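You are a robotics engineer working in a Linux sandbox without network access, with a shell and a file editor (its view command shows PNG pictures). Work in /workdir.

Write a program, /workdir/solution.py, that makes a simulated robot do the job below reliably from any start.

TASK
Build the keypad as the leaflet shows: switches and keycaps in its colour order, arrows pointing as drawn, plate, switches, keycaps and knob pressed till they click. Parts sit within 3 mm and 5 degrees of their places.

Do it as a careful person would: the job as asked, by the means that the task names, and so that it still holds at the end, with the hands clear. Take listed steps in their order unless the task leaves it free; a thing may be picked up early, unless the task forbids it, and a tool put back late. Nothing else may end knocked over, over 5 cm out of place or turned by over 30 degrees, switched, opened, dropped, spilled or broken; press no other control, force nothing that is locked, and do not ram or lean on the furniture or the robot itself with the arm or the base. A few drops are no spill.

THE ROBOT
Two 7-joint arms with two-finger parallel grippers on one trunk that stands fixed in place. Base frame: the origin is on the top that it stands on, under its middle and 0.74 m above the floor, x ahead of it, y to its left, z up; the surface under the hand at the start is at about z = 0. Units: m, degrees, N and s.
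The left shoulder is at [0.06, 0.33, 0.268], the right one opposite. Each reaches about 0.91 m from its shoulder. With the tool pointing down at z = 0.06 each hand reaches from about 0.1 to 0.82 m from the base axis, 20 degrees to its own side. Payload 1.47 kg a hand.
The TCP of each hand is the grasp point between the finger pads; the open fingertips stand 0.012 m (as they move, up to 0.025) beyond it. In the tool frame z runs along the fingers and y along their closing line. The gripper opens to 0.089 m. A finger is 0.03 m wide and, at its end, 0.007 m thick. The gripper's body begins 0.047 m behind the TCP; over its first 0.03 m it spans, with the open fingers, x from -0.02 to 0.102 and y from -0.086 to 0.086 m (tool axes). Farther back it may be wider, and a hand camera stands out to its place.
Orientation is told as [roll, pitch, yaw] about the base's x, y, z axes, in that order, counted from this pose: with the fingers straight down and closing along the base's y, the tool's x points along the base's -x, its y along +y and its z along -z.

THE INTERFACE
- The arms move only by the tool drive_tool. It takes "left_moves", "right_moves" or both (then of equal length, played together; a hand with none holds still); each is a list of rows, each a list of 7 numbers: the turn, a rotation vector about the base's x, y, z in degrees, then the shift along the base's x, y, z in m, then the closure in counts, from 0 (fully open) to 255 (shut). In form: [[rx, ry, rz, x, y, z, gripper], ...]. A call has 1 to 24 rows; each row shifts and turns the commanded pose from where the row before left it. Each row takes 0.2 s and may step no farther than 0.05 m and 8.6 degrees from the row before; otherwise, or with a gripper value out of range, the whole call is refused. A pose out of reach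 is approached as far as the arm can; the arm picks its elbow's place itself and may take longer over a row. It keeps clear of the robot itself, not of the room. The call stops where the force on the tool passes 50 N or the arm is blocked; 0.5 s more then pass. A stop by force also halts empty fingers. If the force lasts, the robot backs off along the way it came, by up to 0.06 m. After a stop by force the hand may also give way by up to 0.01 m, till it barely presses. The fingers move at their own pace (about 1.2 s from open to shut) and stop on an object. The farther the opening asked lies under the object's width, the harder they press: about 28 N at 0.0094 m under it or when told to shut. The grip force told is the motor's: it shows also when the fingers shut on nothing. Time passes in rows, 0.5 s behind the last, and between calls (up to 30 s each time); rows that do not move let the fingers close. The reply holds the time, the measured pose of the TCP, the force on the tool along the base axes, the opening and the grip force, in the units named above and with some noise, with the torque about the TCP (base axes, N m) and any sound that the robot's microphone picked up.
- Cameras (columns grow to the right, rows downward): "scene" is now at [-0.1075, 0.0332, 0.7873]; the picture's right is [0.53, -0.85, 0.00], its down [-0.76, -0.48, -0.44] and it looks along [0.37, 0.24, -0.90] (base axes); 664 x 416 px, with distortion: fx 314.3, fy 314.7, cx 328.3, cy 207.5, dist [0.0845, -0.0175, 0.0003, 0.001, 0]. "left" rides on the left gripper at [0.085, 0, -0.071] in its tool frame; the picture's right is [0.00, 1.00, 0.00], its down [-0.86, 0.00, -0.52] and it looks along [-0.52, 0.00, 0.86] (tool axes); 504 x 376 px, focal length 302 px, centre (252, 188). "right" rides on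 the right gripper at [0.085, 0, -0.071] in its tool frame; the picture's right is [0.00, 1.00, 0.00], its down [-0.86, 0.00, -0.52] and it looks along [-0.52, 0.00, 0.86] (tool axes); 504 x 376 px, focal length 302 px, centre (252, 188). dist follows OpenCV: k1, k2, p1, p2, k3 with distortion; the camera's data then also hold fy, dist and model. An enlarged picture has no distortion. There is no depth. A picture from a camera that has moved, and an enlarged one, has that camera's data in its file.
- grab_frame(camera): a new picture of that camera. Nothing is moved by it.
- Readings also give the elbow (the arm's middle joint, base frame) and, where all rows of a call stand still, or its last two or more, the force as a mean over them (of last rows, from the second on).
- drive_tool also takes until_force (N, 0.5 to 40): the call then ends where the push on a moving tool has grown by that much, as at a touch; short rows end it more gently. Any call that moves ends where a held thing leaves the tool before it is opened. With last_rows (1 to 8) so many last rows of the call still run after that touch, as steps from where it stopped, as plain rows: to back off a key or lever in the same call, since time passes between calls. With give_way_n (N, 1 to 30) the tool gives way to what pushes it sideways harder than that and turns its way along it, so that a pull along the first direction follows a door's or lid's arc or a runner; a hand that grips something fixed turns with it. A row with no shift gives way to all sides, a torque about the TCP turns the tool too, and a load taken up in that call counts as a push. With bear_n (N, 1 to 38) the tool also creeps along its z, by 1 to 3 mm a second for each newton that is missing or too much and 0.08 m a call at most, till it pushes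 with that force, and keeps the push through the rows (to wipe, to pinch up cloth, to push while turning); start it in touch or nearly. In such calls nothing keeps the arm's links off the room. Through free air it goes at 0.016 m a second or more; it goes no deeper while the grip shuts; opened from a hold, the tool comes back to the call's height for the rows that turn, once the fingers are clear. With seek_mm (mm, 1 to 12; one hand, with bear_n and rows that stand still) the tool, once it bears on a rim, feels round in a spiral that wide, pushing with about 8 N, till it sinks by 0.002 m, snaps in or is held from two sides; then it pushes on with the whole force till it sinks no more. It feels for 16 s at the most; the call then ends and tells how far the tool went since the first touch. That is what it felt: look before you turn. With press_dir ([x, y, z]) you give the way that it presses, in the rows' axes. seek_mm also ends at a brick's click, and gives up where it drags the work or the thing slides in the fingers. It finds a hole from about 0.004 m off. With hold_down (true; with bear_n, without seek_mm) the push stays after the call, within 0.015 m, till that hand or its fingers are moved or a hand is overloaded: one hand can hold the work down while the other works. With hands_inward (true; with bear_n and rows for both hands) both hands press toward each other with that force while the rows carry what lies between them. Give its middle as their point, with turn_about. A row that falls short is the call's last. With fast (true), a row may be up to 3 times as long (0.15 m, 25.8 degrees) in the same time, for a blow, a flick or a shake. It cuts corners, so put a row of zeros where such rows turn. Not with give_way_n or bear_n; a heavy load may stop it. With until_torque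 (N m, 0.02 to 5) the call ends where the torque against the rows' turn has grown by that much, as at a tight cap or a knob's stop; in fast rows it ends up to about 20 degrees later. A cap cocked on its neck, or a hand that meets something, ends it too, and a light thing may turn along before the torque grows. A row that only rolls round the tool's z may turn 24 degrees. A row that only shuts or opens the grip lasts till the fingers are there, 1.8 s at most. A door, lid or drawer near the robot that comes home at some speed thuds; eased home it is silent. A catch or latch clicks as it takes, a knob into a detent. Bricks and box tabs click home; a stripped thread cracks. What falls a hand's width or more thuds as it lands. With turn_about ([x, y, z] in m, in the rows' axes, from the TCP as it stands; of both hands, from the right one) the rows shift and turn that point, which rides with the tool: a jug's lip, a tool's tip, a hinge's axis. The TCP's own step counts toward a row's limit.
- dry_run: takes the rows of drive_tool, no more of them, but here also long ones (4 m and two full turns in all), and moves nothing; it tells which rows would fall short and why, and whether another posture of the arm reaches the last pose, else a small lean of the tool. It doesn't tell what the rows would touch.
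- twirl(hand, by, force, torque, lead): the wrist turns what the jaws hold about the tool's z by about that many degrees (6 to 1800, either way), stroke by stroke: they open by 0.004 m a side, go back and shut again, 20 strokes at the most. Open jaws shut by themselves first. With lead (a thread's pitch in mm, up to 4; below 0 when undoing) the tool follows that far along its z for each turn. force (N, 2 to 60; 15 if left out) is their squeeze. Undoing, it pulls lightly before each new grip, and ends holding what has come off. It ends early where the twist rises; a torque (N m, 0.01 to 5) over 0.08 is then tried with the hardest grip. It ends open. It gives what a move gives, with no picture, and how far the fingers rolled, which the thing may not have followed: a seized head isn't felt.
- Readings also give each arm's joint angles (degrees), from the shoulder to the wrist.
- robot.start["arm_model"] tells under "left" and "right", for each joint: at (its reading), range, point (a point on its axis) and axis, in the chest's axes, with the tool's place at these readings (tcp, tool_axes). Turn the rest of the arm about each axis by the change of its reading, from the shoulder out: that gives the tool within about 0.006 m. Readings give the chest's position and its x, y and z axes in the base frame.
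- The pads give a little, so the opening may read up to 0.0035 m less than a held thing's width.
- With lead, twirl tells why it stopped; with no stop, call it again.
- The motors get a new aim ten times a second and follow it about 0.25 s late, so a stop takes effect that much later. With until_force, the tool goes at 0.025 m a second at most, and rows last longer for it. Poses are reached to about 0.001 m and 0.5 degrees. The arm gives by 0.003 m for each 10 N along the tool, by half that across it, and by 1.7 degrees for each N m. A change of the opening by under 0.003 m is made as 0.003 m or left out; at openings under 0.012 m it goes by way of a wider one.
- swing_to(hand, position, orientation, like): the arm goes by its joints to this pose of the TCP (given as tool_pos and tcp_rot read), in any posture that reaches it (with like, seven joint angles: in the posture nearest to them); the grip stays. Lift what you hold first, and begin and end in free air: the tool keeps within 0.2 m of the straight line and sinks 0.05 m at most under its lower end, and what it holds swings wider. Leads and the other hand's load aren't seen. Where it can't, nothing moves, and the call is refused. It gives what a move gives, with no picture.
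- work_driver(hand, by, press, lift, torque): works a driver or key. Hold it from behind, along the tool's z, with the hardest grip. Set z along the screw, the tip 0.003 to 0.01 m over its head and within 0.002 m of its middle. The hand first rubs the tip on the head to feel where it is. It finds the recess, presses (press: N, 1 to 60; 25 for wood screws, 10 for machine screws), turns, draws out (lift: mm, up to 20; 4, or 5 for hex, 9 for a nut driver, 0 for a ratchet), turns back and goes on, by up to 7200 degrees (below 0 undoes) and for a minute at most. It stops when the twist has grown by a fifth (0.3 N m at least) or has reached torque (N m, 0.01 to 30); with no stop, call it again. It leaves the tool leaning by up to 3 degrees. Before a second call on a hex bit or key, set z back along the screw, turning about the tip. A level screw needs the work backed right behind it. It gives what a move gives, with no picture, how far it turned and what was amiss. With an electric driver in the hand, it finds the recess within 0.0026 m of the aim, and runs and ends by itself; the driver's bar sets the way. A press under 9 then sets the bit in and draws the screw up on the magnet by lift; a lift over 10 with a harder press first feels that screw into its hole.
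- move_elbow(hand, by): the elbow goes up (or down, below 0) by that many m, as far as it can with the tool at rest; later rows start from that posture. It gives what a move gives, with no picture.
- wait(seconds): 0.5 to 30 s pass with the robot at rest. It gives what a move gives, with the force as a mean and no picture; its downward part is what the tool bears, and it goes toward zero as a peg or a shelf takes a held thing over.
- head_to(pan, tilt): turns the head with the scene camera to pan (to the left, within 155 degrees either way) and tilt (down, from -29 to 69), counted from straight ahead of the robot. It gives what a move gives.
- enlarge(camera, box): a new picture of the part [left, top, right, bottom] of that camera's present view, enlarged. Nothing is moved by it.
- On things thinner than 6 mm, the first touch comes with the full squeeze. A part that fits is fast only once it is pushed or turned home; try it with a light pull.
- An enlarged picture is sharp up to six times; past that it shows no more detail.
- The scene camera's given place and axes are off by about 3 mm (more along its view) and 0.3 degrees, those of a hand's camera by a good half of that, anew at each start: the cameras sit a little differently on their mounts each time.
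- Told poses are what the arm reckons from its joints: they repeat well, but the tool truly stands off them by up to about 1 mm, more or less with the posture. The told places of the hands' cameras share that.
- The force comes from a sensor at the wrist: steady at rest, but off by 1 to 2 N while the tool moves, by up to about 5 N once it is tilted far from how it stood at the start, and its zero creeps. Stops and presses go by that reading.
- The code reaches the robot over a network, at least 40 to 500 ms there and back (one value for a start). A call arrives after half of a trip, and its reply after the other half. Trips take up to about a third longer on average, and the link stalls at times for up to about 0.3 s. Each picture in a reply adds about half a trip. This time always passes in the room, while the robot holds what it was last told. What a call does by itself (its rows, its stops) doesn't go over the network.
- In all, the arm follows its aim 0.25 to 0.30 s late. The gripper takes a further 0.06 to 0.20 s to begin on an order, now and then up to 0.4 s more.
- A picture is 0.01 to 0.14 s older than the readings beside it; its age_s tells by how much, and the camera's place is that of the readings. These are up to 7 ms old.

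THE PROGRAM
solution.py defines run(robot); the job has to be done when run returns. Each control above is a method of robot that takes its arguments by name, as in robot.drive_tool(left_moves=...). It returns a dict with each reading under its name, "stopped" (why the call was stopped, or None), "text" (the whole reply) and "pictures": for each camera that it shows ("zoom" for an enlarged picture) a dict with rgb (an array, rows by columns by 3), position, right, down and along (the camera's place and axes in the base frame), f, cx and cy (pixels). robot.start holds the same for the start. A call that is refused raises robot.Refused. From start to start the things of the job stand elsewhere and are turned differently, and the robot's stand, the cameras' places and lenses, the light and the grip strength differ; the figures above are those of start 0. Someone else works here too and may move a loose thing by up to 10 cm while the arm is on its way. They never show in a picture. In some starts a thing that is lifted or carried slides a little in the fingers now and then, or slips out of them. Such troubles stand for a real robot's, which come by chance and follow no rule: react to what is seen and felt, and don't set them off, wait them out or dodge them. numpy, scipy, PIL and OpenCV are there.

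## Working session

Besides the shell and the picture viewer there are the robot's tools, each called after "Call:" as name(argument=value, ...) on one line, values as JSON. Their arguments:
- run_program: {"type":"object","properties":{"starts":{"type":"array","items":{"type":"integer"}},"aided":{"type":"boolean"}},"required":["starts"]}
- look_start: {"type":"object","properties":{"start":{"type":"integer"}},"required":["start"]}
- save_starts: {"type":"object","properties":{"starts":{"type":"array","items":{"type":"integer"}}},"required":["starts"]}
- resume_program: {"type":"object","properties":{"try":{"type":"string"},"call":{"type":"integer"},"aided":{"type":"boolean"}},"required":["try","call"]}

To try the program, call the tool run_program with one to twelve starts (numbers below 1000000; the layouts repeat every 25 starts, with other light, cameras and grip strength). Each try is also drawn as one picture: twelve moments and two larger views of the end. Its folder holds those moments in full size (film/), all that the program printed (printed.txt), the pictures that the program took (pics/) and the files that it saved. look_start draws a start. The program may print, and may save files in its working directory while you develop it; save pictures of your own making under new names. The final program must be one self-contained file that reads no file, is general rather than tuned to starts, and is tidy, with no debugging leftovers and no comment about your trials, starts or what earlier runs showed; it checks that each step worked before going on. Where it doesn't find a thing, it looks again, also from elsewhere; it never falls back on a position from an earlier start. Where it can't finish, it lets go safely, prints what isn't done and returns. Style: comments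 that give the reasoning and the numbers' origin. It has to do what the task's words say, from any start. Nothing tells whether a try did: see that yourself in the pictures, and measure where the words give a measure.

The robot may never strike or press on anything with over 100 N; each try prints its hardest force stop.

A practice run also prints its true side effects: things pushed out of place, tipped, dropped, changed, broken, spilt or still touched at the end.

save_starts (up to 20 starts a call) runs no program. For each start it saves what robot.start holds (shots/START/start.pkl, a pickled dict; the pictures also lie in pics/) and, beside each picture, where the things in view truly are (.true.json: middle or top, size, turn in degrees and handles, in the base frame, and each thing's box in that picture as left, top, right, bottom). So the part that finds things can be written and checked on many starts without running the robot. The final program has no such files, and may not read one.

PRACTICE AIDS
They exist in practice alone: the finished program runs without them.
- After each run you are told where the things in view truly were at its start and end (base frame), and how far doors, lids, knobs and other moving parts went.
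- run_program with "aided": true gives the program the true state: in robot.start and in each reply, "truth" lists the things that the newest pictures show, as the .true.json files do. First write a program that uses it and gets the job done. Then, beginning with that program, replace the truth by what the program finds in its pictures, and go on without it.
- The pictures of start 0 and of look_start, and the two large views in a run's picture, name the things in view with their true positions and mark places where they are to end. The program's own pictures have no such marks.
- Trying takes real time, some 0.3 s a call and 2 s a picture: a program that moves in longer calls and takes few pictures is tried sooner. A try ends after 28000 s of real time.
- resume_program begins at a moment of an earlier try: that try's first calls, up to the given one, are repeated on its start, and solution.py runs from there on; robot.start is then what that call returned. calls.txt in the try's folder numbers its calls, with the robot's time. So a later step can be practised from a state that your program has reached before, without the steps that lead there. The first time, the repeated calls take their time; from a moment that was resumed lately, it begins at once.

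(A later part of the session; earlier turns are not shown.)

```bash
cd /workdir && cat src/d_fit.py src/e_hand.py
```

```text
# ---------------------------------------------------------------------------
# Fitting a shape to the edges in a picture
# ---------------------------------------------------------------------------

def find_edges(view, shape, T, reach, spacing):
    """For points on the shape's visible edges: the nearest clear colour step across them, within reach pixels."""
    scale = view.scale(T[:3, 3])
    points, along, weight, side = shape.samples(apply(inverse(T), view.eye), spacing / scale)
    points, along = apply(T, points), along @ T[:3, :3].T
    pixels = view.project(points)
    keep = view.inside(pixels, 3)
    for solid, margin in view.blockers:
        keep &= ~solid.hides(view.eye, points, margin)
    points, along, weight, side, pixels = points[keep], along[keep], weight[keep], side[keep], pixels[keep]
    if len(points) < 8:
        return None
    tangent = view.project(points + along * 1e-4) - pixels
    tangent /= np.linalg.norm(tangent, axis=1, keepdims=True) + 1e-12
    normal = np.stack([tangent[:, 1], -tangent[:, 0]], 1)
    # Profiles across the edge, averaged along it against the grain.
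    across = np.arange(-reach - 2, reach + 3, dtype=np.float32)
    image = view.smooth(1.0 if reach <= 6 else 1.6)
    profile = 0
    for shift in (-0.3 * spacing, 0, 0.3 * spacing):
        grid = ((pixels + shift * tangent)[:, None] + across[None, :, None] * normal[:, None]).astype(np.float32)
        profile = profile + cv2.remap(image, grid, None, cv2.INTER_LINEAR, borderMode=cv2.BORDER_REPLICATE) / 3
    slope = (profile[:, 2:] - profile[:, :-2]) / 2
    # Relative to the square root of the brightness, so that edges within dark parts count as well.
    strength = np.linalg.norm(slope, axis=2)
    strength[side[:, None] * slope.sum(2) < 0] = 0
    contrast = strength / np.sqrt(profile[:, 1:-1].mean(2) + 10)
    middle = strength[:, 1:-1]
    peak = (middle >= strength[:, :-2]) & (middle > strength[:, 2:])
    merit = peak * np.tanh(contrast[:, 1:-1] / 0.45) * np.exp(-0.5 * (across[2:-2] / (0.8 * reach)) ** 2)
    best = merit.argmax(1)
    row = np.arange(len(best))
    a, b, c = (strength[row, best + k] for k in range(3))
    offset = best - reach + 0.5 * (a - c) / np.minimum(a - 2 * b + c, -1e-6) * peak[row, best]
    trust = peak[row, best] * np.clip(contrast[row, best + 1] / 0.25 - 0.3, 0, 1)
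    return points, pixels, normal, offset, weight, trust


def fit(view, shape, T, firm, reaches=(12, 8, 5, 3, 3), prior=None):
    """Move pose T till the shape's edges lie on the picture's.

    firm holds six tolerances (mm along its x, y, z, degrees about them) that tie the result to the prior
    (T itself if left out). Returns the pose and the share of the edges that were found in their places.
    """
    prior = T if prior is None else prior
    axes = np.kron(np.eye(2), prior[:3, :3])
    spring = axes @ np.diag(np.r_[np.multiply(firm[:3], MM), np.radians(firm[3:])] ** -2) @ axes.T
    for reach in reaches:
        found = find_edges(view, shape, T, reach, 7)
        if found is None:
            return T, 0.0
        points, pixels, normal, offset, weight, trust = found
        d = (points - view.eye) @ view.T[:3, :3]
        gradient = np.c_[normal, -np.sum(normal * d[:, :2], 1) / d[:, 2]] * (view.f / d[:, 2:]) @ view.T[:3, :3].T
        J = np.c_[gradient, np.cross(points - T[:3, 3], gradient)]
        drift = np.r_[prior[:3, 3] - T[:3, 3], np.radians(rotation_between(T, prior))]
        step = np.zeros(6)
        for width in (reach, 0.6 * reach, 0.4 * reach, 0.3 * reach):
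            # Neighbouring points share their errors, so each counts as if it were 1.5 pixels uncertain.
            w = weight * trust / (1 + ((offset - J @ step) / width) ** 2) ** 2 / 1.5 ** 2
            step = np.linalg.solve(J.T @ (J * w[:, None]) + spring, J.T @ (w * offset) + spring @ drift)
        T = pose(T[:3, 3] + step[:3], turn(np.degrees(step[3:])) @ T[:3, :3])
    hit = trust * np.exp(-0.5 * ((offset - J @ step) / 1.2) ** 2)
    return T, float(np.sum(weight * hit) / np.sum(weight))


# ---------------------------------------------------------------------------
# One arm with its gripper and camera
# ---------------------------------------------------------------------------

DOWN = np.diag([-1.0, 1.0, -1.0])  # the tool's axes at roll = pitch = yaw = 0
FULL_OPENING = 0.0888
PICTURE = np.array([504, 376])
WRIST = pose((0, 0, -0.247))  # where the last joints meet, in the tool frame


def tool_pose(x, y, z, yaw, lean=0.0):
    """A tool that points down; a positive lean tips it about the closing line so that the camera's side rises."""
    return pose((x, y, z), turn((0, 0, yaw)) @ turn((0, lean, 0)) @ DOWN)


def raised(T, height):
    return pose((0, 0, height)) @ T


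def tip_reach(opening):
    """How far the fingertips stand beyond the TCP: they swing on links 55 mm long, from 12 mm open to 24 mm shut."""
    return math.sqrt(0.055 ** 2 - (0.0355 - (FULL_OPENING - opening) / 2) ** 2) - 0.030


def finger_marks():
    """Edges of the fully open fingers in the tool frame (mm), with the side on which the brighter table lies."""
    shape = Shape()
    for hand in (1, -1):
        for a, b, side in (((-10, 44.4, 11), (10, 44.4, 11), 1), ((15, 52.14, -4), (15, 52.14, 7), -1),
                           ((14.95, 46.6, 11.2), (14.95, 50.6, 11.2), 1), ((-14.28, 44.4, -8), (-14.28, 44.4, 5), 1)):
            shape.line(np.multiply(a, (MM, hand * MM, MM)), np.multiply(b, (MM, hand * MM, MM)), 1, side * hand)
    return shape


def row_between(A, B):
    return np.r_[rotation_between(A, B), B[:3, 3] - A[:3, 3]]


def stepped(T, row):
    return pose(T[:3, 3] + row[3:], turn(row[:3]) @ T[:3, :3])


class Hand:
    """T is the measured pose of the tool, aim the commanded one, which rows are counted from."""

    def __init__(self, robot, name):
        self.robot, self.name = robot, name
        self.base = np.array(robot.start["arm_model"][name]["point"][0][:2])
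        self.counts = 0
        self.snaps = 0
        self.read(robot.start)
        self.aim = self.T
        picture = robot.start["pictures"][name]
        self.focal = float(picture["f"])
        self.mount = self.told_mount = inverse(self.T) @ camera_pose(picture)

    def read(self, reply):
        angles = reply[self.name + "_tcp_rot"]
        self.T = pose(reply[self.name + "_tool_pos"], Rotation.from_euler("xyz", angles, True).as_matrix() @ DOWN)
        self.opening = reply[self.name + "_opening"]
        self.joints = reply[self.name + "_joint angles"]
        self.force = np.array(reply[self.name + "_wrist_force"])
        self.snaps += len(re.findall("snap|click", reply.get("heard") or ""))

    def drive(self, rows, loaded=False, **options):
        """Play rows and tell whether all were reached; loaded says that the arm is meant to be bent by a push."""
        for first in range(0, len(rows), 24):
            chunk = rows[first:first + 24]
            moves = [[*map(float, row), self.counts] for row in chunk]
            reply = self.robot.drive_tool(**{self.name + "_moves": moves}, **options)
            self.read(reply)
            if reply["stopped"] or any("out of reach" in key for key in reply):
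                self.aim = self.T
                return False
            for row in chunk:
                self.aim = stepped(self.aim, row)
            if not loaded:
                # Each stop scatters by 0.3 mm about the aim, so the aim is known best as a running mean.
                error = row_between(self.aim, self.T)
                astray = np.linalg.norm(error[3:]) > 2 * MM or np.linalg.norm(error[:3]) > 1.5
                self.aim = self.T if astray else stepped(self.aim, 0.3 * error)
        return True

    def move(self, *poses, step=0.012, **options):
        """Go through poses on straight lines, in rows of at most step metres and 8 degrees; tell whether it got there."""
        for _ in range(3):
            rows = []
            for A, B in zip((self.aim, *poses), poses):
                row = row_between(A, B)
                count = max(1, math.ceil(np.linalg.norm(row[:3]) / 8), math.ceil(np.linalg.norm(row[3:]) / step))
                rows += [row / count] * count
            if not self.drive(rows, **options):
                return False
            if is_near(self.aim, poses[-1], 1.5, 1.5):
                return True
            # Next to a joint's end the arm can stay behind without saying so.
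            poses = poses[-1:]
        return False

    def lower(self, T, force):
        """Go slowly to T; True if something was touched on the way."""
        return not self.move(T, step=2.5 * MM, until_force=force)

    def wiggle(self, degrees):
        """Bear lightly on what is held and turn it to and fro, so that its chamfer draws it in."""
        self.drive([np.r_[0, 0, sign * degrees, 0, 0, 0] for sign in (1, -1, -1, 1) * 2], bear_n=9)
        self.aim = self.T

    def seek(self):
        """Bear lightly on a rim and feel round for the hole; tell whether the tool sank."""
        height = self.T[2, 3]
        self.drive([np.zeros(6)] * 2, bear_n=8, seek_mm=3)
        self.aim = self.T
        return self.T[2, 3] < height - 0.7 * MM

    def rise(self, height):
        return self.move(raised(self.aim, height))

    def set_opening(self, opening):
        self.counts = round(255 * (1 - opening / FULL_OPENING))

    def grip(self, opening):
        self.set_opening(opening)
        self.drive([np.zeros(6)])

    def can_follow(self, poses):
        """Ask the robot whether the arm gets through these poses without meeting a joint's end or itself."""
        if len(poses) > 24:
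            poses = [poses[round(i)] for i in np.linspace(0, len(poses) - 3, 22)] + poses[-2:]
        moves = [[*map(float, row_between(A, B)), self.counts] for A, B in zip((self.aim, *poses), poses)]
        try:
            reply = self.robot.dry_run(**{self.name + "_moves": moves})
        except self.robot.Refused:
            return False
        return not any("would fall short" in key for key in reply)

    def polar(self, T):
        """Radius, bearing and height of tool poses about the arm's own axis, and the tool's yaw less that bearing."""
        x, y = T[..., 0, 3] - self.base[0], T[..., 1, 3] - self.base[1]
        bearing = np.degrees(np.arctan2(y, x))
        yaw = np.degrees(np.arctan2(-T[..., 1, 0] - T[..., 0, 1], T[..., 1, 1] - T[..., 0, 0]))
        return np.stack([np.hypot(x, y), bearing, T[..., 2, 3], (yaw - bearing) % 360], -1)

    def arc(self, A, B):
        """Poses from A to B round the arm's own axis, so that the last joint never passes its end."""
        ends = self.polar(np.array([A, B]))
        tilts = [rotation_between(pose(rotation=DOWN), flat(0, 0, 0, -e[1] - e[3]) @ T) for e, T in zip(ends, (A, B))]
        radius, bearing, height, twist = ends[1] - ends[0]
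        length = np.linalg.norm([radius, math.radians(bearing) * ends[:, 0].max(), height])
        angle = np.linalg.norm([bearing + twist, *(tilts[1] - tilts[0])])
        count = math.ceil(max(length / 0.03, angle / 7.5, abs(twist) / 12, 1e-3))
        poses = []
        for share in np.arange(1, count + 1) / count:
            radius, bearing, height, twist = ends[0] + share * (ends[1] - ends[0])
            place = flat(*self.base, height, bearing) @ flat(radius, 0, 0, twist)
            poses.append(place @ pose(rotation=turn(tilts[0] + share * (tilts[1] - tilts[0])) @ DOWN))
        return poses

    def reaches(self, poses):
        """A quick first test: the last joint is 22 degrees or more from its end, and the wrist within the arm's range."""
        wrist = self.polar(poses @ WRIST)
        twists = np.abs(np.stack([wrist[..., 3], self.polar(poses)[..., 3]]) - 180).max(0)
        return (twists < 158) & (wrist[..., 0] > 0.183) & (wrist[..., 0] < 0.68)

    def upright_elbow(self):
        """The elbow drifts sideways over many moves and uses up the last joint's range; put it back on top."""
        _, bearing, _, twist = self.polar(self.T @ WRIST)
        like = [-bearing, self.joints[1], 0, self.joints[3], 0, self.joints[5], twist - 180]
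        angles = Rotation.from_matrix(self.T[:3, :3] @ DOWN).as_euler("xyz", True)
        try:
            self.read(self.robot.swing_to(hand=self.name, position=self.T[:3, 3].tolist(), orientation=angles.tolist(),
                                          like=[float(angle) for angle in like]))
        except self.robot.Refused:
            return
        self.aim = self.T

    def fingers(self, T, opening):
        """The fingers as solids with a margin, for telling what they hide."""
        tip, gap = tip_reach(opening) / MM + 0.5, opening / MM / 2
        solids = []
        for side in (1, -1):
            solids.append(Solid(rect(30, 13, tip - 45, 0, side * (gap + 6.5)), rect(30, 8, tip, 0, side * (gap + 4))))
            solids.append(Solid(rect(24, 40, tip - 75, 0, side * (gap + 23)), rect(24, 16, tip - 28, 0, side * (gap + 11))))
        return [(solid.moved(T), 0.3 * MM) for solid in solids]

    def picture(self, box=None):
        if box is None:
            picture = self.robot.grab_frame(camera=self.name)["pictures"][self.name]
        else:
            picture = self.robot.enlarge(camera=self.name, box=[round(float(v)) for v in box])["pictures"]["zoom"]
        # The picture tells the pose to more places than the readings do.
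        self.T = camera_pose(picture) @ inverse(self.told_mount)
        view = View(picture, self.T @ self.mount)
        view.blockers = self.fingers(self.T, self.opening)
        return view

    def pixels(self, T, points):
        """Where points would lie in the plain picture with the tool at T."""
        d = apply(inverse(T @ self.mount), points)
        return d[..., :2] / np.maximum(d[..., 2:], 1e-3) * self.focal + PICTURE / 2

    def look(self, points, margin=1.3):
        """A picture enlarged round the points, by six times at most."""
        pixels = np.clip(self.pixels(self.T, points), 0, PICTURE)
        low, high = pixels.min(0), pixels.max(0)
        half = PICTURE / 2 * np.clip(np.max((high - low) / PICTURE) * margin, 1 / 6, 1)
        middle = np.clip((low + high) / 2, half, PICTURE - half)
        return self.picture((*(middle - half), *(middle + half)))

    def calibrate(self):
        """Find how the camera sits on its mount from the open fingers; returns how well they were seen."""
        view = self.picture((72, 110, 432, 376))
        view.blockers = []
        seen, quality = fit(view, finger_marks(), self.T, (4, 4, 4, 0.02, 0.02, 0.02), (14, 10, 6, 4, 3))
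        self.mount = inverse(seen) @ self.T @ self.mount
        return quality
```

```bash
cd /workdir && cat src/f_sight.py
```

```text
# ---------------------------------------------------------------------------
# Finding things by colour on a grid over the table, and telling them by shape
# ---------------------------------------------------------------------------

CELL = 1.5 * MM
GRID = np.stack(np.meshgrid(np.arange(-0.06, 0.66, CELL), np.arange(-0.3, 0.64, CELL), indexing="ij"), -1)
WORK_PLACE = np.array([0.27, 0.14])  # the middle of the stretch of table that the left hand reaches well
TABLE = np.array([1.13, 1.0, 0.79])  # the table top's colour when the plate and the holders are neutral grey

# Ranges of hue, chroma and brightness (the table has 1). Glare adds white, which changes neither hue nor chroma.
COLOURS = {
    "table": ((20, 60), (0.13, 0.48), (0.45, 1.7)),
    "grey": (None, (-1, 0.13), (0.65, 9)),
    "black": (None, (-1, 0.08), (-1, 0.55)),
    "red": ((-14, 9), (0.25, 9), (0, 9)),
    "blue": ((-152, -120), (0.23, 9), (0, 9)),
    "brown": ((7, 29), (0.06, 0.42), (0.1, 0.72)),
    "yellow": ((38, 60), (0.45, 9), (0, 9)),
    "green": ((90, 150), (0.09, 9), (0, 9)),
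    "orange": ((9, 30), (0.4, 9), (0, 9)),
    "purple": ((-117, -60), (0.08, 9), (0, 9)),
    "teal": ((162, 198), (0.13, 9), (0, 9)),
    "label": ((5, 30), (0.5, 9), (0, 9)),
    "gold": ((32, 60), (0.43, 9), (0, 9)),
}
# Shade takes chroma away. Below this brightness the least chroma asked for falls with it.
SHADE = {"red": 0.35, "blue": 0.6, "yellow": 0.78, "orange": 0.53, "gold": 0.7}


def likeness(rgb, colour):
    """From 0 to 1: how well white-balanced pixels match one of the colours."""
    a, b = rgb[..., 0] - (rgb[..., 1] + rgb[..., 2]) / 2, 0.866 * (rgb[..., 1] - rgb[..., 2])
    hues, chromas, brightnesses = COLOURS[colour]
    brightness = rgb.mean(-1)
    chroma = np.hypot(a, b) * np.maximum(1, SHADE.get(colour, 0) / (brightness + 0.05))
    tests = [(chroma, chromas, 0.06), (brightness, brightnesses, 0.15)]
    if hues:
        tests.append((np.mean(hues) + wrap(np.degrees(np.arctan2(b, a)) - np.mean(hues)), hues, 8))
    return np.prod([np.clip(np.minimum(v - low, high - v) / soft + 0.5, 0, 1) for v, (low, high), soft in tests], 0)


def cell_of(points):
    index = np.rint((np.asarray(points)[..., :2] - GRID[0, 0]) / CELL).astype(int)
    return tuple(np.moveaxis(np.clip(index, 0, np.array(GRID.shape[:2]) - 1), -1, 0))


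def disc(radius):
    return cv2.getStructuringElement(cv2.MORPH_ELLIPSE, (2 * round(radius / CELL) + 1,) * 2)


def patches(mask, width):
    """What is left of a mask where a square of that width fits into it."""
    return ndimage.maximum_filter(ndimage.minimum_filter(mask, round(width / CELL) | 1), round(width / CELL) | 1)


class Overview:
    """Several views from above, white-balanced on the table top and redrawn on the grid."""

    def __init__(self, views):
        self.views, self.balance = views, []
        middle = (np.abs(GRID - (0.26, 0.15)) < (0.14, 0.25)).all(-1)
        for view in views:
            rgb, seen = view.colours(np.dstack([GRID, np.zeros(GRID.shape[:2])]))
            warmth = (rgb[..., 0] - rgb[..., 2]) / (rgb.sum(-1) + 3)
            table = rgb[seen & middle & (warmth > 0.03) & (warmth < 0.2)]
            self.balance.append(np.float32(TABLE / np.median(table if len(table) else rgb[seen], 0)))
        self.gains = np.median(self.balance, 0)
        self.top = self.layers(np.zeros(GRID.shape[:2]))
        self.seen = np.any([seen for _, seen in self.top], 0)
        self.bare = self.best("table") > 0.5
        self.leaflets = self.find_leaflets()

    def layers(self, heights):
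        """For each view: the colours at those heights over the grid, and which cells it shows."""
        drawn = [view.colours(np.dstack([GRID, heights])) for view in self.views]
        return [(rgb * gains, seen) for (rgb, seen), gains in zip(drawn, self.balance)]

    def best(self, colour):
        """A cell has a colour if any view shows it so: in the others something may stand in the way."""
        return np.max([likeness(rgb, colour) * seen for rgb, seen in self.top], 0)

    def find_leaflets(self):
        """Heights of the leaflets, which stand at the back and lean away by 30 degrees from a long straight foot."""
        foot = np.zeros(GRID.shape[:2], bool)
        for rgb, seen in self.top:
            # Paper has half as much blue again as the table top, in any light.
            blue = np.where(seen, ndimage.uniform_filter(rgb[..., 2], 3), np.nan)
            foot |= (np.roll(blue, -4, 0) > np.maximum(0.7, 1.25 * np.roll(blue, 4, 0))) & np.roll(self.bare, 4, 0)
        foot &= np.abs(GRID[..., 0] - 0.47) < 0.11
        heights = np.zeros(GRID.shape[:2], np.float32)
        for _ in range(2):
            row = ndimage.uniform_filter1d(foot.sum(1).astype(float), 7).argmax()
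            along = ndimage.maximum_filter1d(patches(foot[row - 3:row + 4].any(0), 0.012), 15)
            along = patches(along, 0.05)
            edge = GRID[foot & along & (np.abs(GRID[..., 0] - GRID[row, 0, 0]) < 0.018)]
            if len(edge) < 100:
                break
            near = np.ones(len(edge), bool)
            for width in (0.012, 0.008, 0.007):
                line = np.polyfit(edge[near, 1], edge[near, 0], 1)
                near = np.abs(edge[:, 0] - np.polyval(line, edge[:, 1])) < width
            # The lower edge stands a little off the table, so the paper seems to begin up to 4 mm too far back.
            behind = GRID[..., 0] - np.polyval(line, GRID[..., 1]) + 4 * MM
            heights = np.maximum(heights, np.clip(behind * math.tan(math.radians(60)), 0, 0.27) * along)
            # The next job's leaflet stands to the right of this one.
            foot[:, max(0, along.argmax() - 20):] = False
        return heights

    def patches_like(self, part, heights):
        """For each cell: how well a patch of a small part's size has its colour while the surroundings have not."""
        layers = self.layers(heights)
        like, black = (np.array([likeness(rgb, colour) * seen for rgb, seen in layers]) for colour in (part.colour, "black"))
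        if part.kind == "switch":
            # Upside down, it shows little more than its black base.
            like = np.maximum(like, 0.6 * black * cv2.dilate(cv2.blur(like.max(0), (3, 3)), disc(0.008)))
        like = np.float32(like.sum(0) / np.maximum(np.sum([seen for _, seen in layers], 0), 1))
        offsets = np.abs(np.arange(-14, 15)) * CELL
        outside = np.maximum.outer(offsets, offsets) - part.size[0] / 2
        inner, outer = outside < -MM, (outside > 3 * MM) & (outside < 8 * MM)
        within, around = (cv2.filter2D(like, -1, mask / mask.sum()) for mask in (inner, outer))
        # A stripe, like the edge of a shelf, goes on to both sides.
        steps = np.rint([(part.size[0] + 3 * MM) / CELL * turn((0, 0, angle))[0, :2] for angle in range(0, 180, 15)]).astype(int)
        stripe = np.max([np.minimum(np.roll(within, step, (0, 1)), np.roll(within, -step, (0, 1))) for step in steps], 0)
        yield 0, within - np.maximum(around, stripe)

    def edges_like(self, part):
        """For each yaw and cell: how well the edges in the view from nearest above run like those of a long part."""
        field, nearest = np.zeros(GRID.shape[:2], np.complex64), np.full(GRID.shape[:2], np.inf)
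        for view, (rgb, seen) in zip(self.views, self.layers(np.full(GRID.shape[:2], 0.015))):
            # Doubling the gradient's angle makes steps up and steps down count alike.
            doubled = ((cv2.Sobel(rgb, -1, 0, 1) + 1j * cv2.Sobel(rgb, -1, 1, 0)) ** 2).sum(2)
            distance = np.where(ndimage.minimum_filter(seen, 5), np.linalg.norm(GRID - view.eye[:2], axis=-1), np.inf)
            field = np.where(distance < nearest, doubled / (np.abs(doubled) + 0.3), field)
            nearest = np.minimum(nearest, distance)
        points, along, weight, _ = part.shape.samples(np.array([0, 0, 0.4]), CELL)
        reach = round(np.hypot(*part.size[:2]) / 2 / CELL) + 1
        for yaw in range(0, part.symmetry, 4):
            R, kernel = turn((0, 0, yaw))[:2], np.zeros((2 * reach + 1,) * 2, np.complex64)
            np.add.at(kernel, tuple(np.rint(R @ points.T / CELL).astype(int) + reach), -weight * ((1, 1j) @ R @ along.T) ** 2)
            yield yaw, sum(cv2.filter2D(np.float32(f(field)), -1, f(kernel) / weight.sum()) for f in (np.real, np.imag))

    def candidates(self, part, scores, count):
        """The places and yaws with the best scores. Near to where the part was last known, less will do."""
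        score, yaws = np.zeros((2, *GRID.shape[:2]))
        for yaw, other in scores:
            score, yaws = np.maximum(score, other), np.where(other > score, yaw, yaws)
        if part.lost is not None:
            score *= 1 + 2 * np.exp(-np.sum((GRID - part.lost) ** 2, -1) / 0.15 ** 2)
        # The leaflet shows pictures of the parts, and the shelves behind it hold packs of many colours.
        score[(self.leaflets > 0.02) | (np.linalg.norm(GRID - WORK_PLACE, axis=-1) > 0.47)] = 0
        found = []
        while len(found) < count and score.max() > 0.12:
            cell = np.unravel_index(score.argmax(), score.shape)
            found.append(flat(*GRID[cell], 0, yaws[cell]))
            score[np.linalg.norm(GRID - GRID[cell], axis=-1) < min(part.size[1], 0.025)] = 0
        return found


def search(view, shape, guesses, firm, prior=None, bonus=lambda T: 0):
    """The best fit that starts from one of the guesses; all are tried roughly on a coarse picture first."""
    def merit(found):
        # Most things lie flat, and a tilt gives the fit more freedom to cling to the wrong edges.
        return found[1] - 0.002 * min(tilt_of(found[0]), 25) + bonus(found[0])

    coarse = view.reduced(max(1, round(view.scale(guesses[0][:3, 3]) * MM / 3.2)))
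    fits = sorted((fit(coarse, shape, T, firm, (12, 8, 5), prior) for T in guesses), key=merit)
    fits = [fit(coarse, shape, T, firm, (6, 4, 3), prior)[0] for T, _ in fits[-8 - len(fits) // 25:]]
    return max((fit(view, shape, T, firm, (6, 4, 3), prior) for T in fits), key=merit)


def shifted(T, distance):
    """T, and T moved sideways in six directions."""
    return [T] + [pose(distance * turn((0, 0, angle))[0]) @ T for angle in range(0, 360, 60)]


def turned(part, T, rotation):
    """Pose T after a turn (rotation vector in the part's own axes) about the part's middle."""
    return T @ pose(part.middle, turn(rotation)) @ pose(-part.middle)


def slid(view, part, T, direction, distance):
    """Pose T moved along the line of sight, which the picture tells least well, by distance in that direction."""
    sight = apply(T, part.middle) - view.eye
    return pose(sight * distance / (sight @ direction)) @ T


def lying_at(part, places, tilts, azimuths, yaws):
    """Poses of the part with its middle at one of the places, turned by a yaw and then tipped in some direction."""
    return [T @ pose(rotation=turn(tilt * turn((0, 0, azimuth))[0]) @ turn((0, 0, yaw))) @ pose(-part.middle)
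            for T, tilt, azimuth, yaw in product(places, tilts, azimuths, yaws)]


class Silhouette:
    """Where a view shows a small part's colour, and the black of a switch's base, within 28 mm of a point.

    screens are solids that may stand in front of the part.
    """

    def __init__(self, view, part, gains, point, screens=()):
        sight = point - view.eye
        axes = Rotation.align_vectors([sight], [view.T[:3, 2]])[0].as_matrix() @ view.T[:3, :3]
        redrawn = dict(rgb=np.zeros((112, 112)), f=np.linalg.norm(sight) / (0.5 * MM), cx=56, cy=56)
        self.part, self.point, self.view = part, point, View(redrawn, pose(view.eye, axes))
        rays = self.view.rays(np.dstack(np.meshgrid(range(112), range(112))))
        points = view.eye + rays * (np.linalg.norm(sight) - 0.75 * part.size[0])
        rgb, seen = view.colours(points)
        for solid in screens:
            seen &= ~solid.hides(view.eye, points.reshape(-1, 3)).reshape(seen.shape)
        rgb, self.seen = cv2.blur(rgb, (3, 3)) * gains, np.float32(seen)[..., None]
        self.like = np.float32(np.dstack([likeness(rgb, colour) for colour in (part.colour, "black")])) * self.seen

    def painted(self, T):
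        """The same two layers as the part at T would show them."""
        masks, height = np.zeros_like(self.like), apply(inverse(T), self.view.eye)[2]
        for solid in sorted(self.part.shape.solids, key=lambda solid: -abs(solid.high[0, 2] + solid.low[0, 2] - 2 * height)):
            black = self.part.kind == "switch" and solid.high[0, 2] < 5.5 * MM
            hull = cv2.convexHull(np.int32(np.rint(self.view.project(apply(T, solid.corners)))))
            cv2.fillConvexPoly(masks, hull, (0, 1) if black else (1, 0))
        return masks

    def shares(self, masks):
        """How much of each layer has its colour in the view; what is out of sight beyond a half counts against it."""
        return (masks * self.like).sum((0, 1)) / ((masks * self.seen).sum((0, 1)).clip(masks.sum((0, 1)) / 2) + 1)

    def agreement(self, T):
        """Up to 1 if the part at T covers just what has its colours; 0 or less within a larger thing of its colour."""
        masks = self.painted(T)
        area = masks.sum() + 1
        coloured = max(0.5, masks[..., 0].sum() / area)
        around = cv2.dilate(masks.max(2), np.ones((17, 17))) - cv2.dilate(masks.max(2), np.ones((3, 3)))
        return self.shares(masks) @ (coloured, 1 - coloured) - np.sum(around * self.like[..., 0]) / area

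    def supports(self, T):
        """Whether most of the part at T is in sight, and has its colour."""
        masks = self.painted(T)
        return (masks * self.seen).sum() > 0.55 * masks.sum() and self.shares(masks)[0] > 0.2 and self.agreement(T) > 0.15

    def guesses(self, tilts, count):
        """The poses with those tilts that cover the colours best, each slid to its best place within 12 mm."""
        part, found = self.part, []
        azimuths, yaws = (range(0, 360, 15), range(0, min(part.symmetry, 90), 30)) if any(tilts) else ([0], range(0, 90, 10))
        for azimuth, yaw in product(azimuths, yaws):
            for T in lying_at(part, [flat(*self.point, azimuth)], tilts, [0], [yaw]):
                template = self.painted(T)[24:88, 24:88] * np.float32((1, 0.6))
                _, score, _, shift = cv2.minMaxLoc(cv2.matchTemplate(self.like - 0.3 * self.seen, template, cv2.TM_CCORR))
                found.append((score, pose(self.view.T[:3, :2] @ np.subtract(shift, 24) * 0.5 * MM) @ T))
        return [T for _, T in sorted(found, key=lambda entry: -entry[0])[:count]]


def recognise_small(view, silhouette, last):
    """The pose and the quality of a small part's best fit, however it lies; last is where it is expected, if anywhere."""
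    def best(guesses, firm):
        return search(view, part.shape, guesses, firm, None, lambda T: 0.4 * silhouette.agreement(T))

    def expected(T):
        return (last is not None and np.linalg.norm(apply(T, part.middle) - apply(last, part.middle)) < 4 * MM
                and T[:3, 2] @ last[:3, 2] > math.cos(math.radians(12)))

    def merit(found):
        # A part that is tumbled, or lies otherwise than expected, has to fit clearly better.
        tumbled = np.interp(-found[0][2, 2], (-1, -0.99, -0.7), (0, 0.03, 0.06))
        return found[1] + 0.4 * silhouette.agreement(found[0]) - tumbled + 0.05 * expected(found[0])

    part, upright = silhouette.part, silhouette.guesses([0], 9)
    fits = [(upright[0], 0.0) if last is None else best(shifted(last, 2.5 * MM), (8, 8, 3, 5, 5, 8))]
    if silhouette.like[..., 0].sum() > 30 and max(map(silhouette.agreement, upright)) > -0.1:
        fits.append(best([T for U in upright for T in shifted(U, 2 * MM)[::2]], (10, 10, 2, 1.5, 1.5, 20)))
        if max(fits, key=merit)[1] < 0.88:
            fits += [best(silhouette.guesses(tilts, 30), (4, 4, 3, 12, 12, 15))
                     for tilts in ((15, 30), (45, 62, 80, 98), (115, 135, 155, 178))]
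    found = max(fits, key=merit)
    if not found[1]:
        return found
    # The outline doesn't tell where a keycap's arrow points, nor which way up the knob is: the arrow and the bore do.
    rotations = {"cap": [(0, 0, yaw) for yaw in range(0, 360, 90)], "knob": [(0, 0, 0), (180, 0, 0)]}.get(part.kind)
    if rotations:
        fits = [fit(view, part.shape, turned(part, found[0], rotation), (3, 3, 2, 3, 3, 3), (8, 5, 3, 3)) for rotation in rotations]
        found = max(fits, key=lambda other: other[1] - 0.03 * other[0][2, 2])
    # Edges in the expected place are proof enough, even if the colour is hidden.
    return found[0], found[1] * (expected(found[0]) or silhouette.supports(found[0]))


def recognise_long(view, part, place, last):
    """The pose and the quality of a long part's best fit with its middle near place; last is a hint."""
    near, yaws = shifted(place, 2.5 * MM) + shifted(place, 6 * MM)[1:], range(0, part.symmetry, 180)
    # Each stage is tried if the fit so far is under its first number, and wins if it is better by the second.
    stages = ((0.75, 0, near, [0], [0], 1.5), (0.85, 0.03, near[:1], (8, 20), range(0, 360, 45), 8),
              (0.78, 0.03, near[7:], (12, 25, 38), range(0, 360, 45), 10))
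    found = (place, 0.0) if last is None else search(view, part.shape, shifted(last, 2.5 * MM), (8, 8, 3, 5, 5, 8))
    for enough, margin, places, tilts, azimuths, firm in stages:
        if found[1] < enough:
            other = search(view, part.shape, lying_at(part, places, tilts, azimuths, yaws), (10, 10, 6, firm, firm, 20))
            found = other if other[1] >= found[1] + margin else found
    return found
```

```bash
cd /workdir && cat src/g_room.py
```

```text
# ---------------------------------------------------------------------------
# Room for the hand: a map of heights, and the ways to take hold of a part
# ---------------------------------------------------------------------------

HOLDER_TOP = 6 * MM
PLATE_TOP = 21 * MM
TIP_POINTS = 48  # so many of the hand's points come first, and lie on the fingertips


def stamp(heights, shape, T):
    """Raise the map to the top of each of the shape's solids."""
    for solid in shape.solids:
        solid, cover = solid.moved(T), np.zeros(heights.shape, np.uint8)
        cv2.fillConvexPoly(cover, cv2.convexHull(np.int32(np.stack(cell_of(solid.corners)[::-1], 1))), 1)
        cells, up = np.nonzero(cover), solid.normals[:, 2] > 0.8
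        tops = (solid.offsets[up] - GRID[cells] @ solid.normals[up, :2].T) / solid.normals[up, 2]
        heights[cells] = np.maximum(heights[cells], tops.min(1, initial=solid.corners[:, 2].max()))


def fixed_heights(overview, parts, base):
    """Heights of the holders, on which parts may lie, and of all that is no part of the kit."""
    near, on_table = np.zeros((2, *GRID.shape[:2]), np.float32)
    for part in parts:
        stamp(near, part.shape, part.T)
        if not part.small:
            underside = apply(part.T, part_points(part))
            on_table[cell_of(underside[underside[:, 2] < 4 * MM])] = 1
    near, on_table = (cv2.dilate(mask, disc(0.009)) > 0 for mask in (near, on_table))
    grey = overview.best("grey") > 0.5
    # What is broad and isn't the table top or a part on it is a holder. Anything else, like the tray, is at most 3 cm high.
    covered = ~overview.bare & overview.seen
    holders = np.float32(HOLDER_TOP * patches(covered & ~on_table, 0.04))
    heights = holders.copy()
    heights[patches(covered & ~grey & ~near, 0.014)] = 0.03
    # The arm's flange, the margin that the robot keeps from it, the arm's column, and the foot of the camera mast.
    for centre, radius, top in ((base, 0.063, 0.009), (base, 0.059, 0.02), (base, 0.048, 0.2), ((0, 0), 0.055, 0.2)):
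        heights[np.linalg.norm(GRID - centre, axis=-1) < radius] = top
    return holders, np.maximum(heights, overview.leaflets).astype(np.float32)


def hand_points(closed, opened):
    """Points on the hand in the tool frame, with the fingers anywhere between two openings."""
    tip, points = tip_reach(closed) / MM, []
    for back in (0, 7, 14, 21, 28, 35, 45, 55):
        outer = opened / MM / 2 + np.interp(back, (0, 20, 35, 55), (8, 11, 20, 42))
        across = np.linspace(closed / MM / 2, outer, 4) if back == 0 else (outer,) if back < 30 else (outer, outer - 12, 0)
        points += [(x, side * y, tip - back) for x in np.linspace(-15, 15, 6) for y in across for side in (1, -1)]
    points += [(x, y, z) for x in (60, 85, 106) for y in (-26, 0, 26) for z in (-44, -110)]
    return np.vstack([np.array(points) * MM] + [ring(100, z, sides=12) for z in (-70, -140, -220, -300)])


def part_points(part):
    """Points on the underside of a part."""
    x, y = (np.linspace(-size / 2, size / 2, round(size / 0.008) + 1) for size in part.size[:2])
    return np.stack(np.meshgrid(x, y, [0.0]), -1).reshape(-1, 3)


class Obstacles:
    """The fixed things and some parts, with three margins: wide, narrow, and one at which the fingers may graze them."""

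    def __init__(self, fixed, parts):
        self.heights = fixed.copy()
        for part in parts:
            stamp(self.heights, part.shape, part.T)
        self.limits = dict(wide=cv2.dilate(self.heights, disc(4.5 * MM)) + MM,
                           narrow=cv2.dilate(self.heights, disc(1.5 * MM)) + MM, grazing=self.heights - MM)

    def clear(self, poses, points, margin="wide"):
        """For each pose: whether all points stay above everything."""
        placed = points @ np.swapaxes(poses[..., :3, :3], -1, -2) + poses[..., None, :3, 3]
        return np.all(placed[..., 2] > self.limits[margin][cell_of(placed)], -1)


# width: between the gripped faces. seat: height of its underside in the built keypad. entry: the height at which it
# first meets the keypad on its way down. fine: (x, height) of the fingertips with which it can be built in; the
# fingers are 30 wide and the keys 19 apart, so they stand off toward the end of the row that is still empty.
# faces: (x, width, length, lower and upper end) of where it can be held for merely moving it. All in mm.
Kind = namedtuple("Kind", "width seat entry fine faces")
KINDS = {
    "case": Kind(50, 0, 0, (), [(x, 50, 28, 1.2, 15) for x in (0, -25, 25, -48, 48)]),
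    "board": Kind(9, 11.7, 15, ((32, 5),), ((40, 9, 0, 3.5, 10), (40, 6, 0, 10, 19))),
    "plate": Kind(50, 16, 32, [(x, z) for z in (-1.5, 1.3) for x in (0, -20, 20)], [(x, 50, 28, 0, 5) for x in (0, -25, 25)]),
    "switch": Kind(14.5, 16, 21, ((5, 6.3), (5, 7.3)), ((0, 14.5, 13, 1.2, 11.6),)),
    "cap": Kind(18.2, 27.6, 31.2, ((6.5, 1.3), (6.5, 4)), ((0, 18.2, 15, 0, 11.2),)),
    "knob": Kind(20, 23, 32, ((0, 3), (0, 7.3), (7, 3), (7, 7.3)), ((0, 20, 0, 0, 15),)),
}
LEANS = (-29, 45)  # with the fingertips on the table: beyond these the camera or the wrist comes down on things

# tool: its pose in the part's frame. askew: how far the closing fingers will turn the part. width and opening in m.
# tow: if not 0, the part can't be lifted in this grasp, and is only drawn so far along its x over the table.
Grasp = namedtuple("Grasp", "tool askew width opening fine cost tow", defaults=[0])


def seat_of(part):
    return pose((part.x * MM, 0, KINDS[part.kind].seat * MM))


def assembly(parts):
    """The shape of the case with these parts in it. The plate covers the board and most of the case."""
    covered = any(part.kind == "plate" for part in parts)
    shape = Shape().add(case_shape(), np.eye(4), 0.2 if covered else 1)
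    for part in parts:
        shape.add(part.shape, seat_of(part), {"board": 0 if covered else 0.5, "plate": 1}.get(part.kind, 0.5))
    return shape


def gripping(x, height, yaw, width):
    """The pose in a part's frame of the upright tool with its fingertips at that x and height (mm)."""
    return tool_pose(x * MM, 0, height * MM + tip_reach(width * MM), yaw)


def opening_for(part, width, askew=0):
    """Leaves 4 mm on each side of a small part and 5.5 mm on a long one, whose ends are known less well."""
    return round(width * (math.cos(math.radians(askew)) + abs(math.sin(math.radians(askew)))) + (8 if part.small else 11)) * MM


def fine_grasps(part):
    """Upright grasps that close across the row, with the camera at either end."""
    kind = KINDS[part.kind]
    return [Grasp(gripping(x, height, yaw, kind.width), 0, kind.width * MM, opening_for(part, kind.width), True, 0.7 * rank)
            for rank, (x, height) in enumerate(kind.fine) for yaw in (0, 180)]


def rough_grasps(part, T):
    """All grasps that hold the part at T well enough to carry it and to set it down more upright."""
    grasps = []
    for x, width, length, low, high in KINDS[part.kind].faces:
        middle = np.array([x, 0, (low + high) / 2])
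        face = np.stack(np.meshgrid(np.linspace(-0.5, 0.5, 5) * length, [0], np.linspace(-0.45, 0.45, 10) * (high - low)), -1).reshape(-1, 3)
        askews = (0, -15, 15, -28, 28, -41, 41) if part.small and length else (0,)
        for yaw in range(0, 360, 15 if not length else 90 if part.small else 180):
            up = T[2, :3] @ turn((0, 0, yaw))
            if abs(up[1]) > 0.55:
                continue
            for slant in (0, -10, 10, -19, 19, -27, 27, 36, 45):
                lean = wrap(math.degrees(math.atan2(up[0], up[2])) + slant)
                if abs(lean) > 30 and not part.small:
                    continue
                axes = tool_pose(0, 0, 0, 0, lean)[:3, :3]
                # Set down, the part is still tilted by what the hand can't make up.
                rest = np.clip(lean, *LEANS)
                resting = tool_pose(0, 0, 0, 0, rest)[:3, :3] @ axes.T
                foot = (face @ resting.T)[:, 2].min() - 1.2
                for offset, depth in product((0, -3, 3, -6, 6, -10, 10, -14, 14), np.arange(-6, 9, 1.2)):
                    tips = axes @ (offset, 0, depth)
                    corners = tips + np.outer((-15, 15), axes[:, 0])
                    # The pads are 28 wide and end 1.5 mm before the tips. The board's wider parts begin below each face.
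                    local = (face - tips) @ axes
                    share = np.mean((np.abs(local[:, 0]) < 14) & (local[:, 2] < -1.5))
                    if share < 0.22 or (part.kind == "board" and corners[:, 2].min() < (low - high) / 2 + 0.6):
                        continue
                    fall = max(0, foot - (corners @ resting.T)[:, 2].min())
                    cost = 6 + 1 / share + abs(slant) / 15 + abs(offset) / 15 + abs(x) / 30 * bool(length)
                    cost += abs(lean - rest) / 4 + fall / 2
                    tool = pose(middle * MM, turn((0, 0, yaw))) @ pose(tips * MM, axes) @ pose((0, 0, -tip_reach(width * MM)))
                    # The case weighs 6 N and slanting pads hold 0.2 N m: gripped near one end, it would swing down.
                    lever = x + tips[0] * math.cos(math.radians(yaw))
                    tow = math.copysign(0.04, lever) if part.kind == "case" and abs(lever) > 30 - abs(slant) / 2 else 0
                    grasps += [Grasp(tool, askew, width * MM, opening_for(part, width, askew), False,
                                     cost + abs(askew) / 9 + 8 * bool(tow), tow) for askew in askews]
    if part.small:
        # However it lies, an upright pinch across its middle at least gets it to a free place.
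        width, middle = 1.2 * part.size[0], apply(T, part.middle)
        for yaw, x, depth in product(range(0, 360, 30), (0, -9, 9), (4, 1.5, -1)):
            tool = inverse(T) @ tool_pose(*middle, yaw) @ pose((x * MM, 0, depth * MM - tip_reach(width)))
            grasps.append(Grasp(tool, 0, width, width + 0.012, False, 50 + abs(x) / 9 - depth / 2))
    return grasps


def stances(part, T, grasp):
    """The poses that the part at T may be said to have in the grasp: turned by its symmetry, or by the closing fingers."""
    if grasp.fine:
        return [T @ flat(0, 0, 0, yaw) for yaw in range(0, 360, part.symmetry)]
    middle = apply(T, part.middle)
    return [flat(*middle, grasp.askew) @ pose(-middle) @ T]
```

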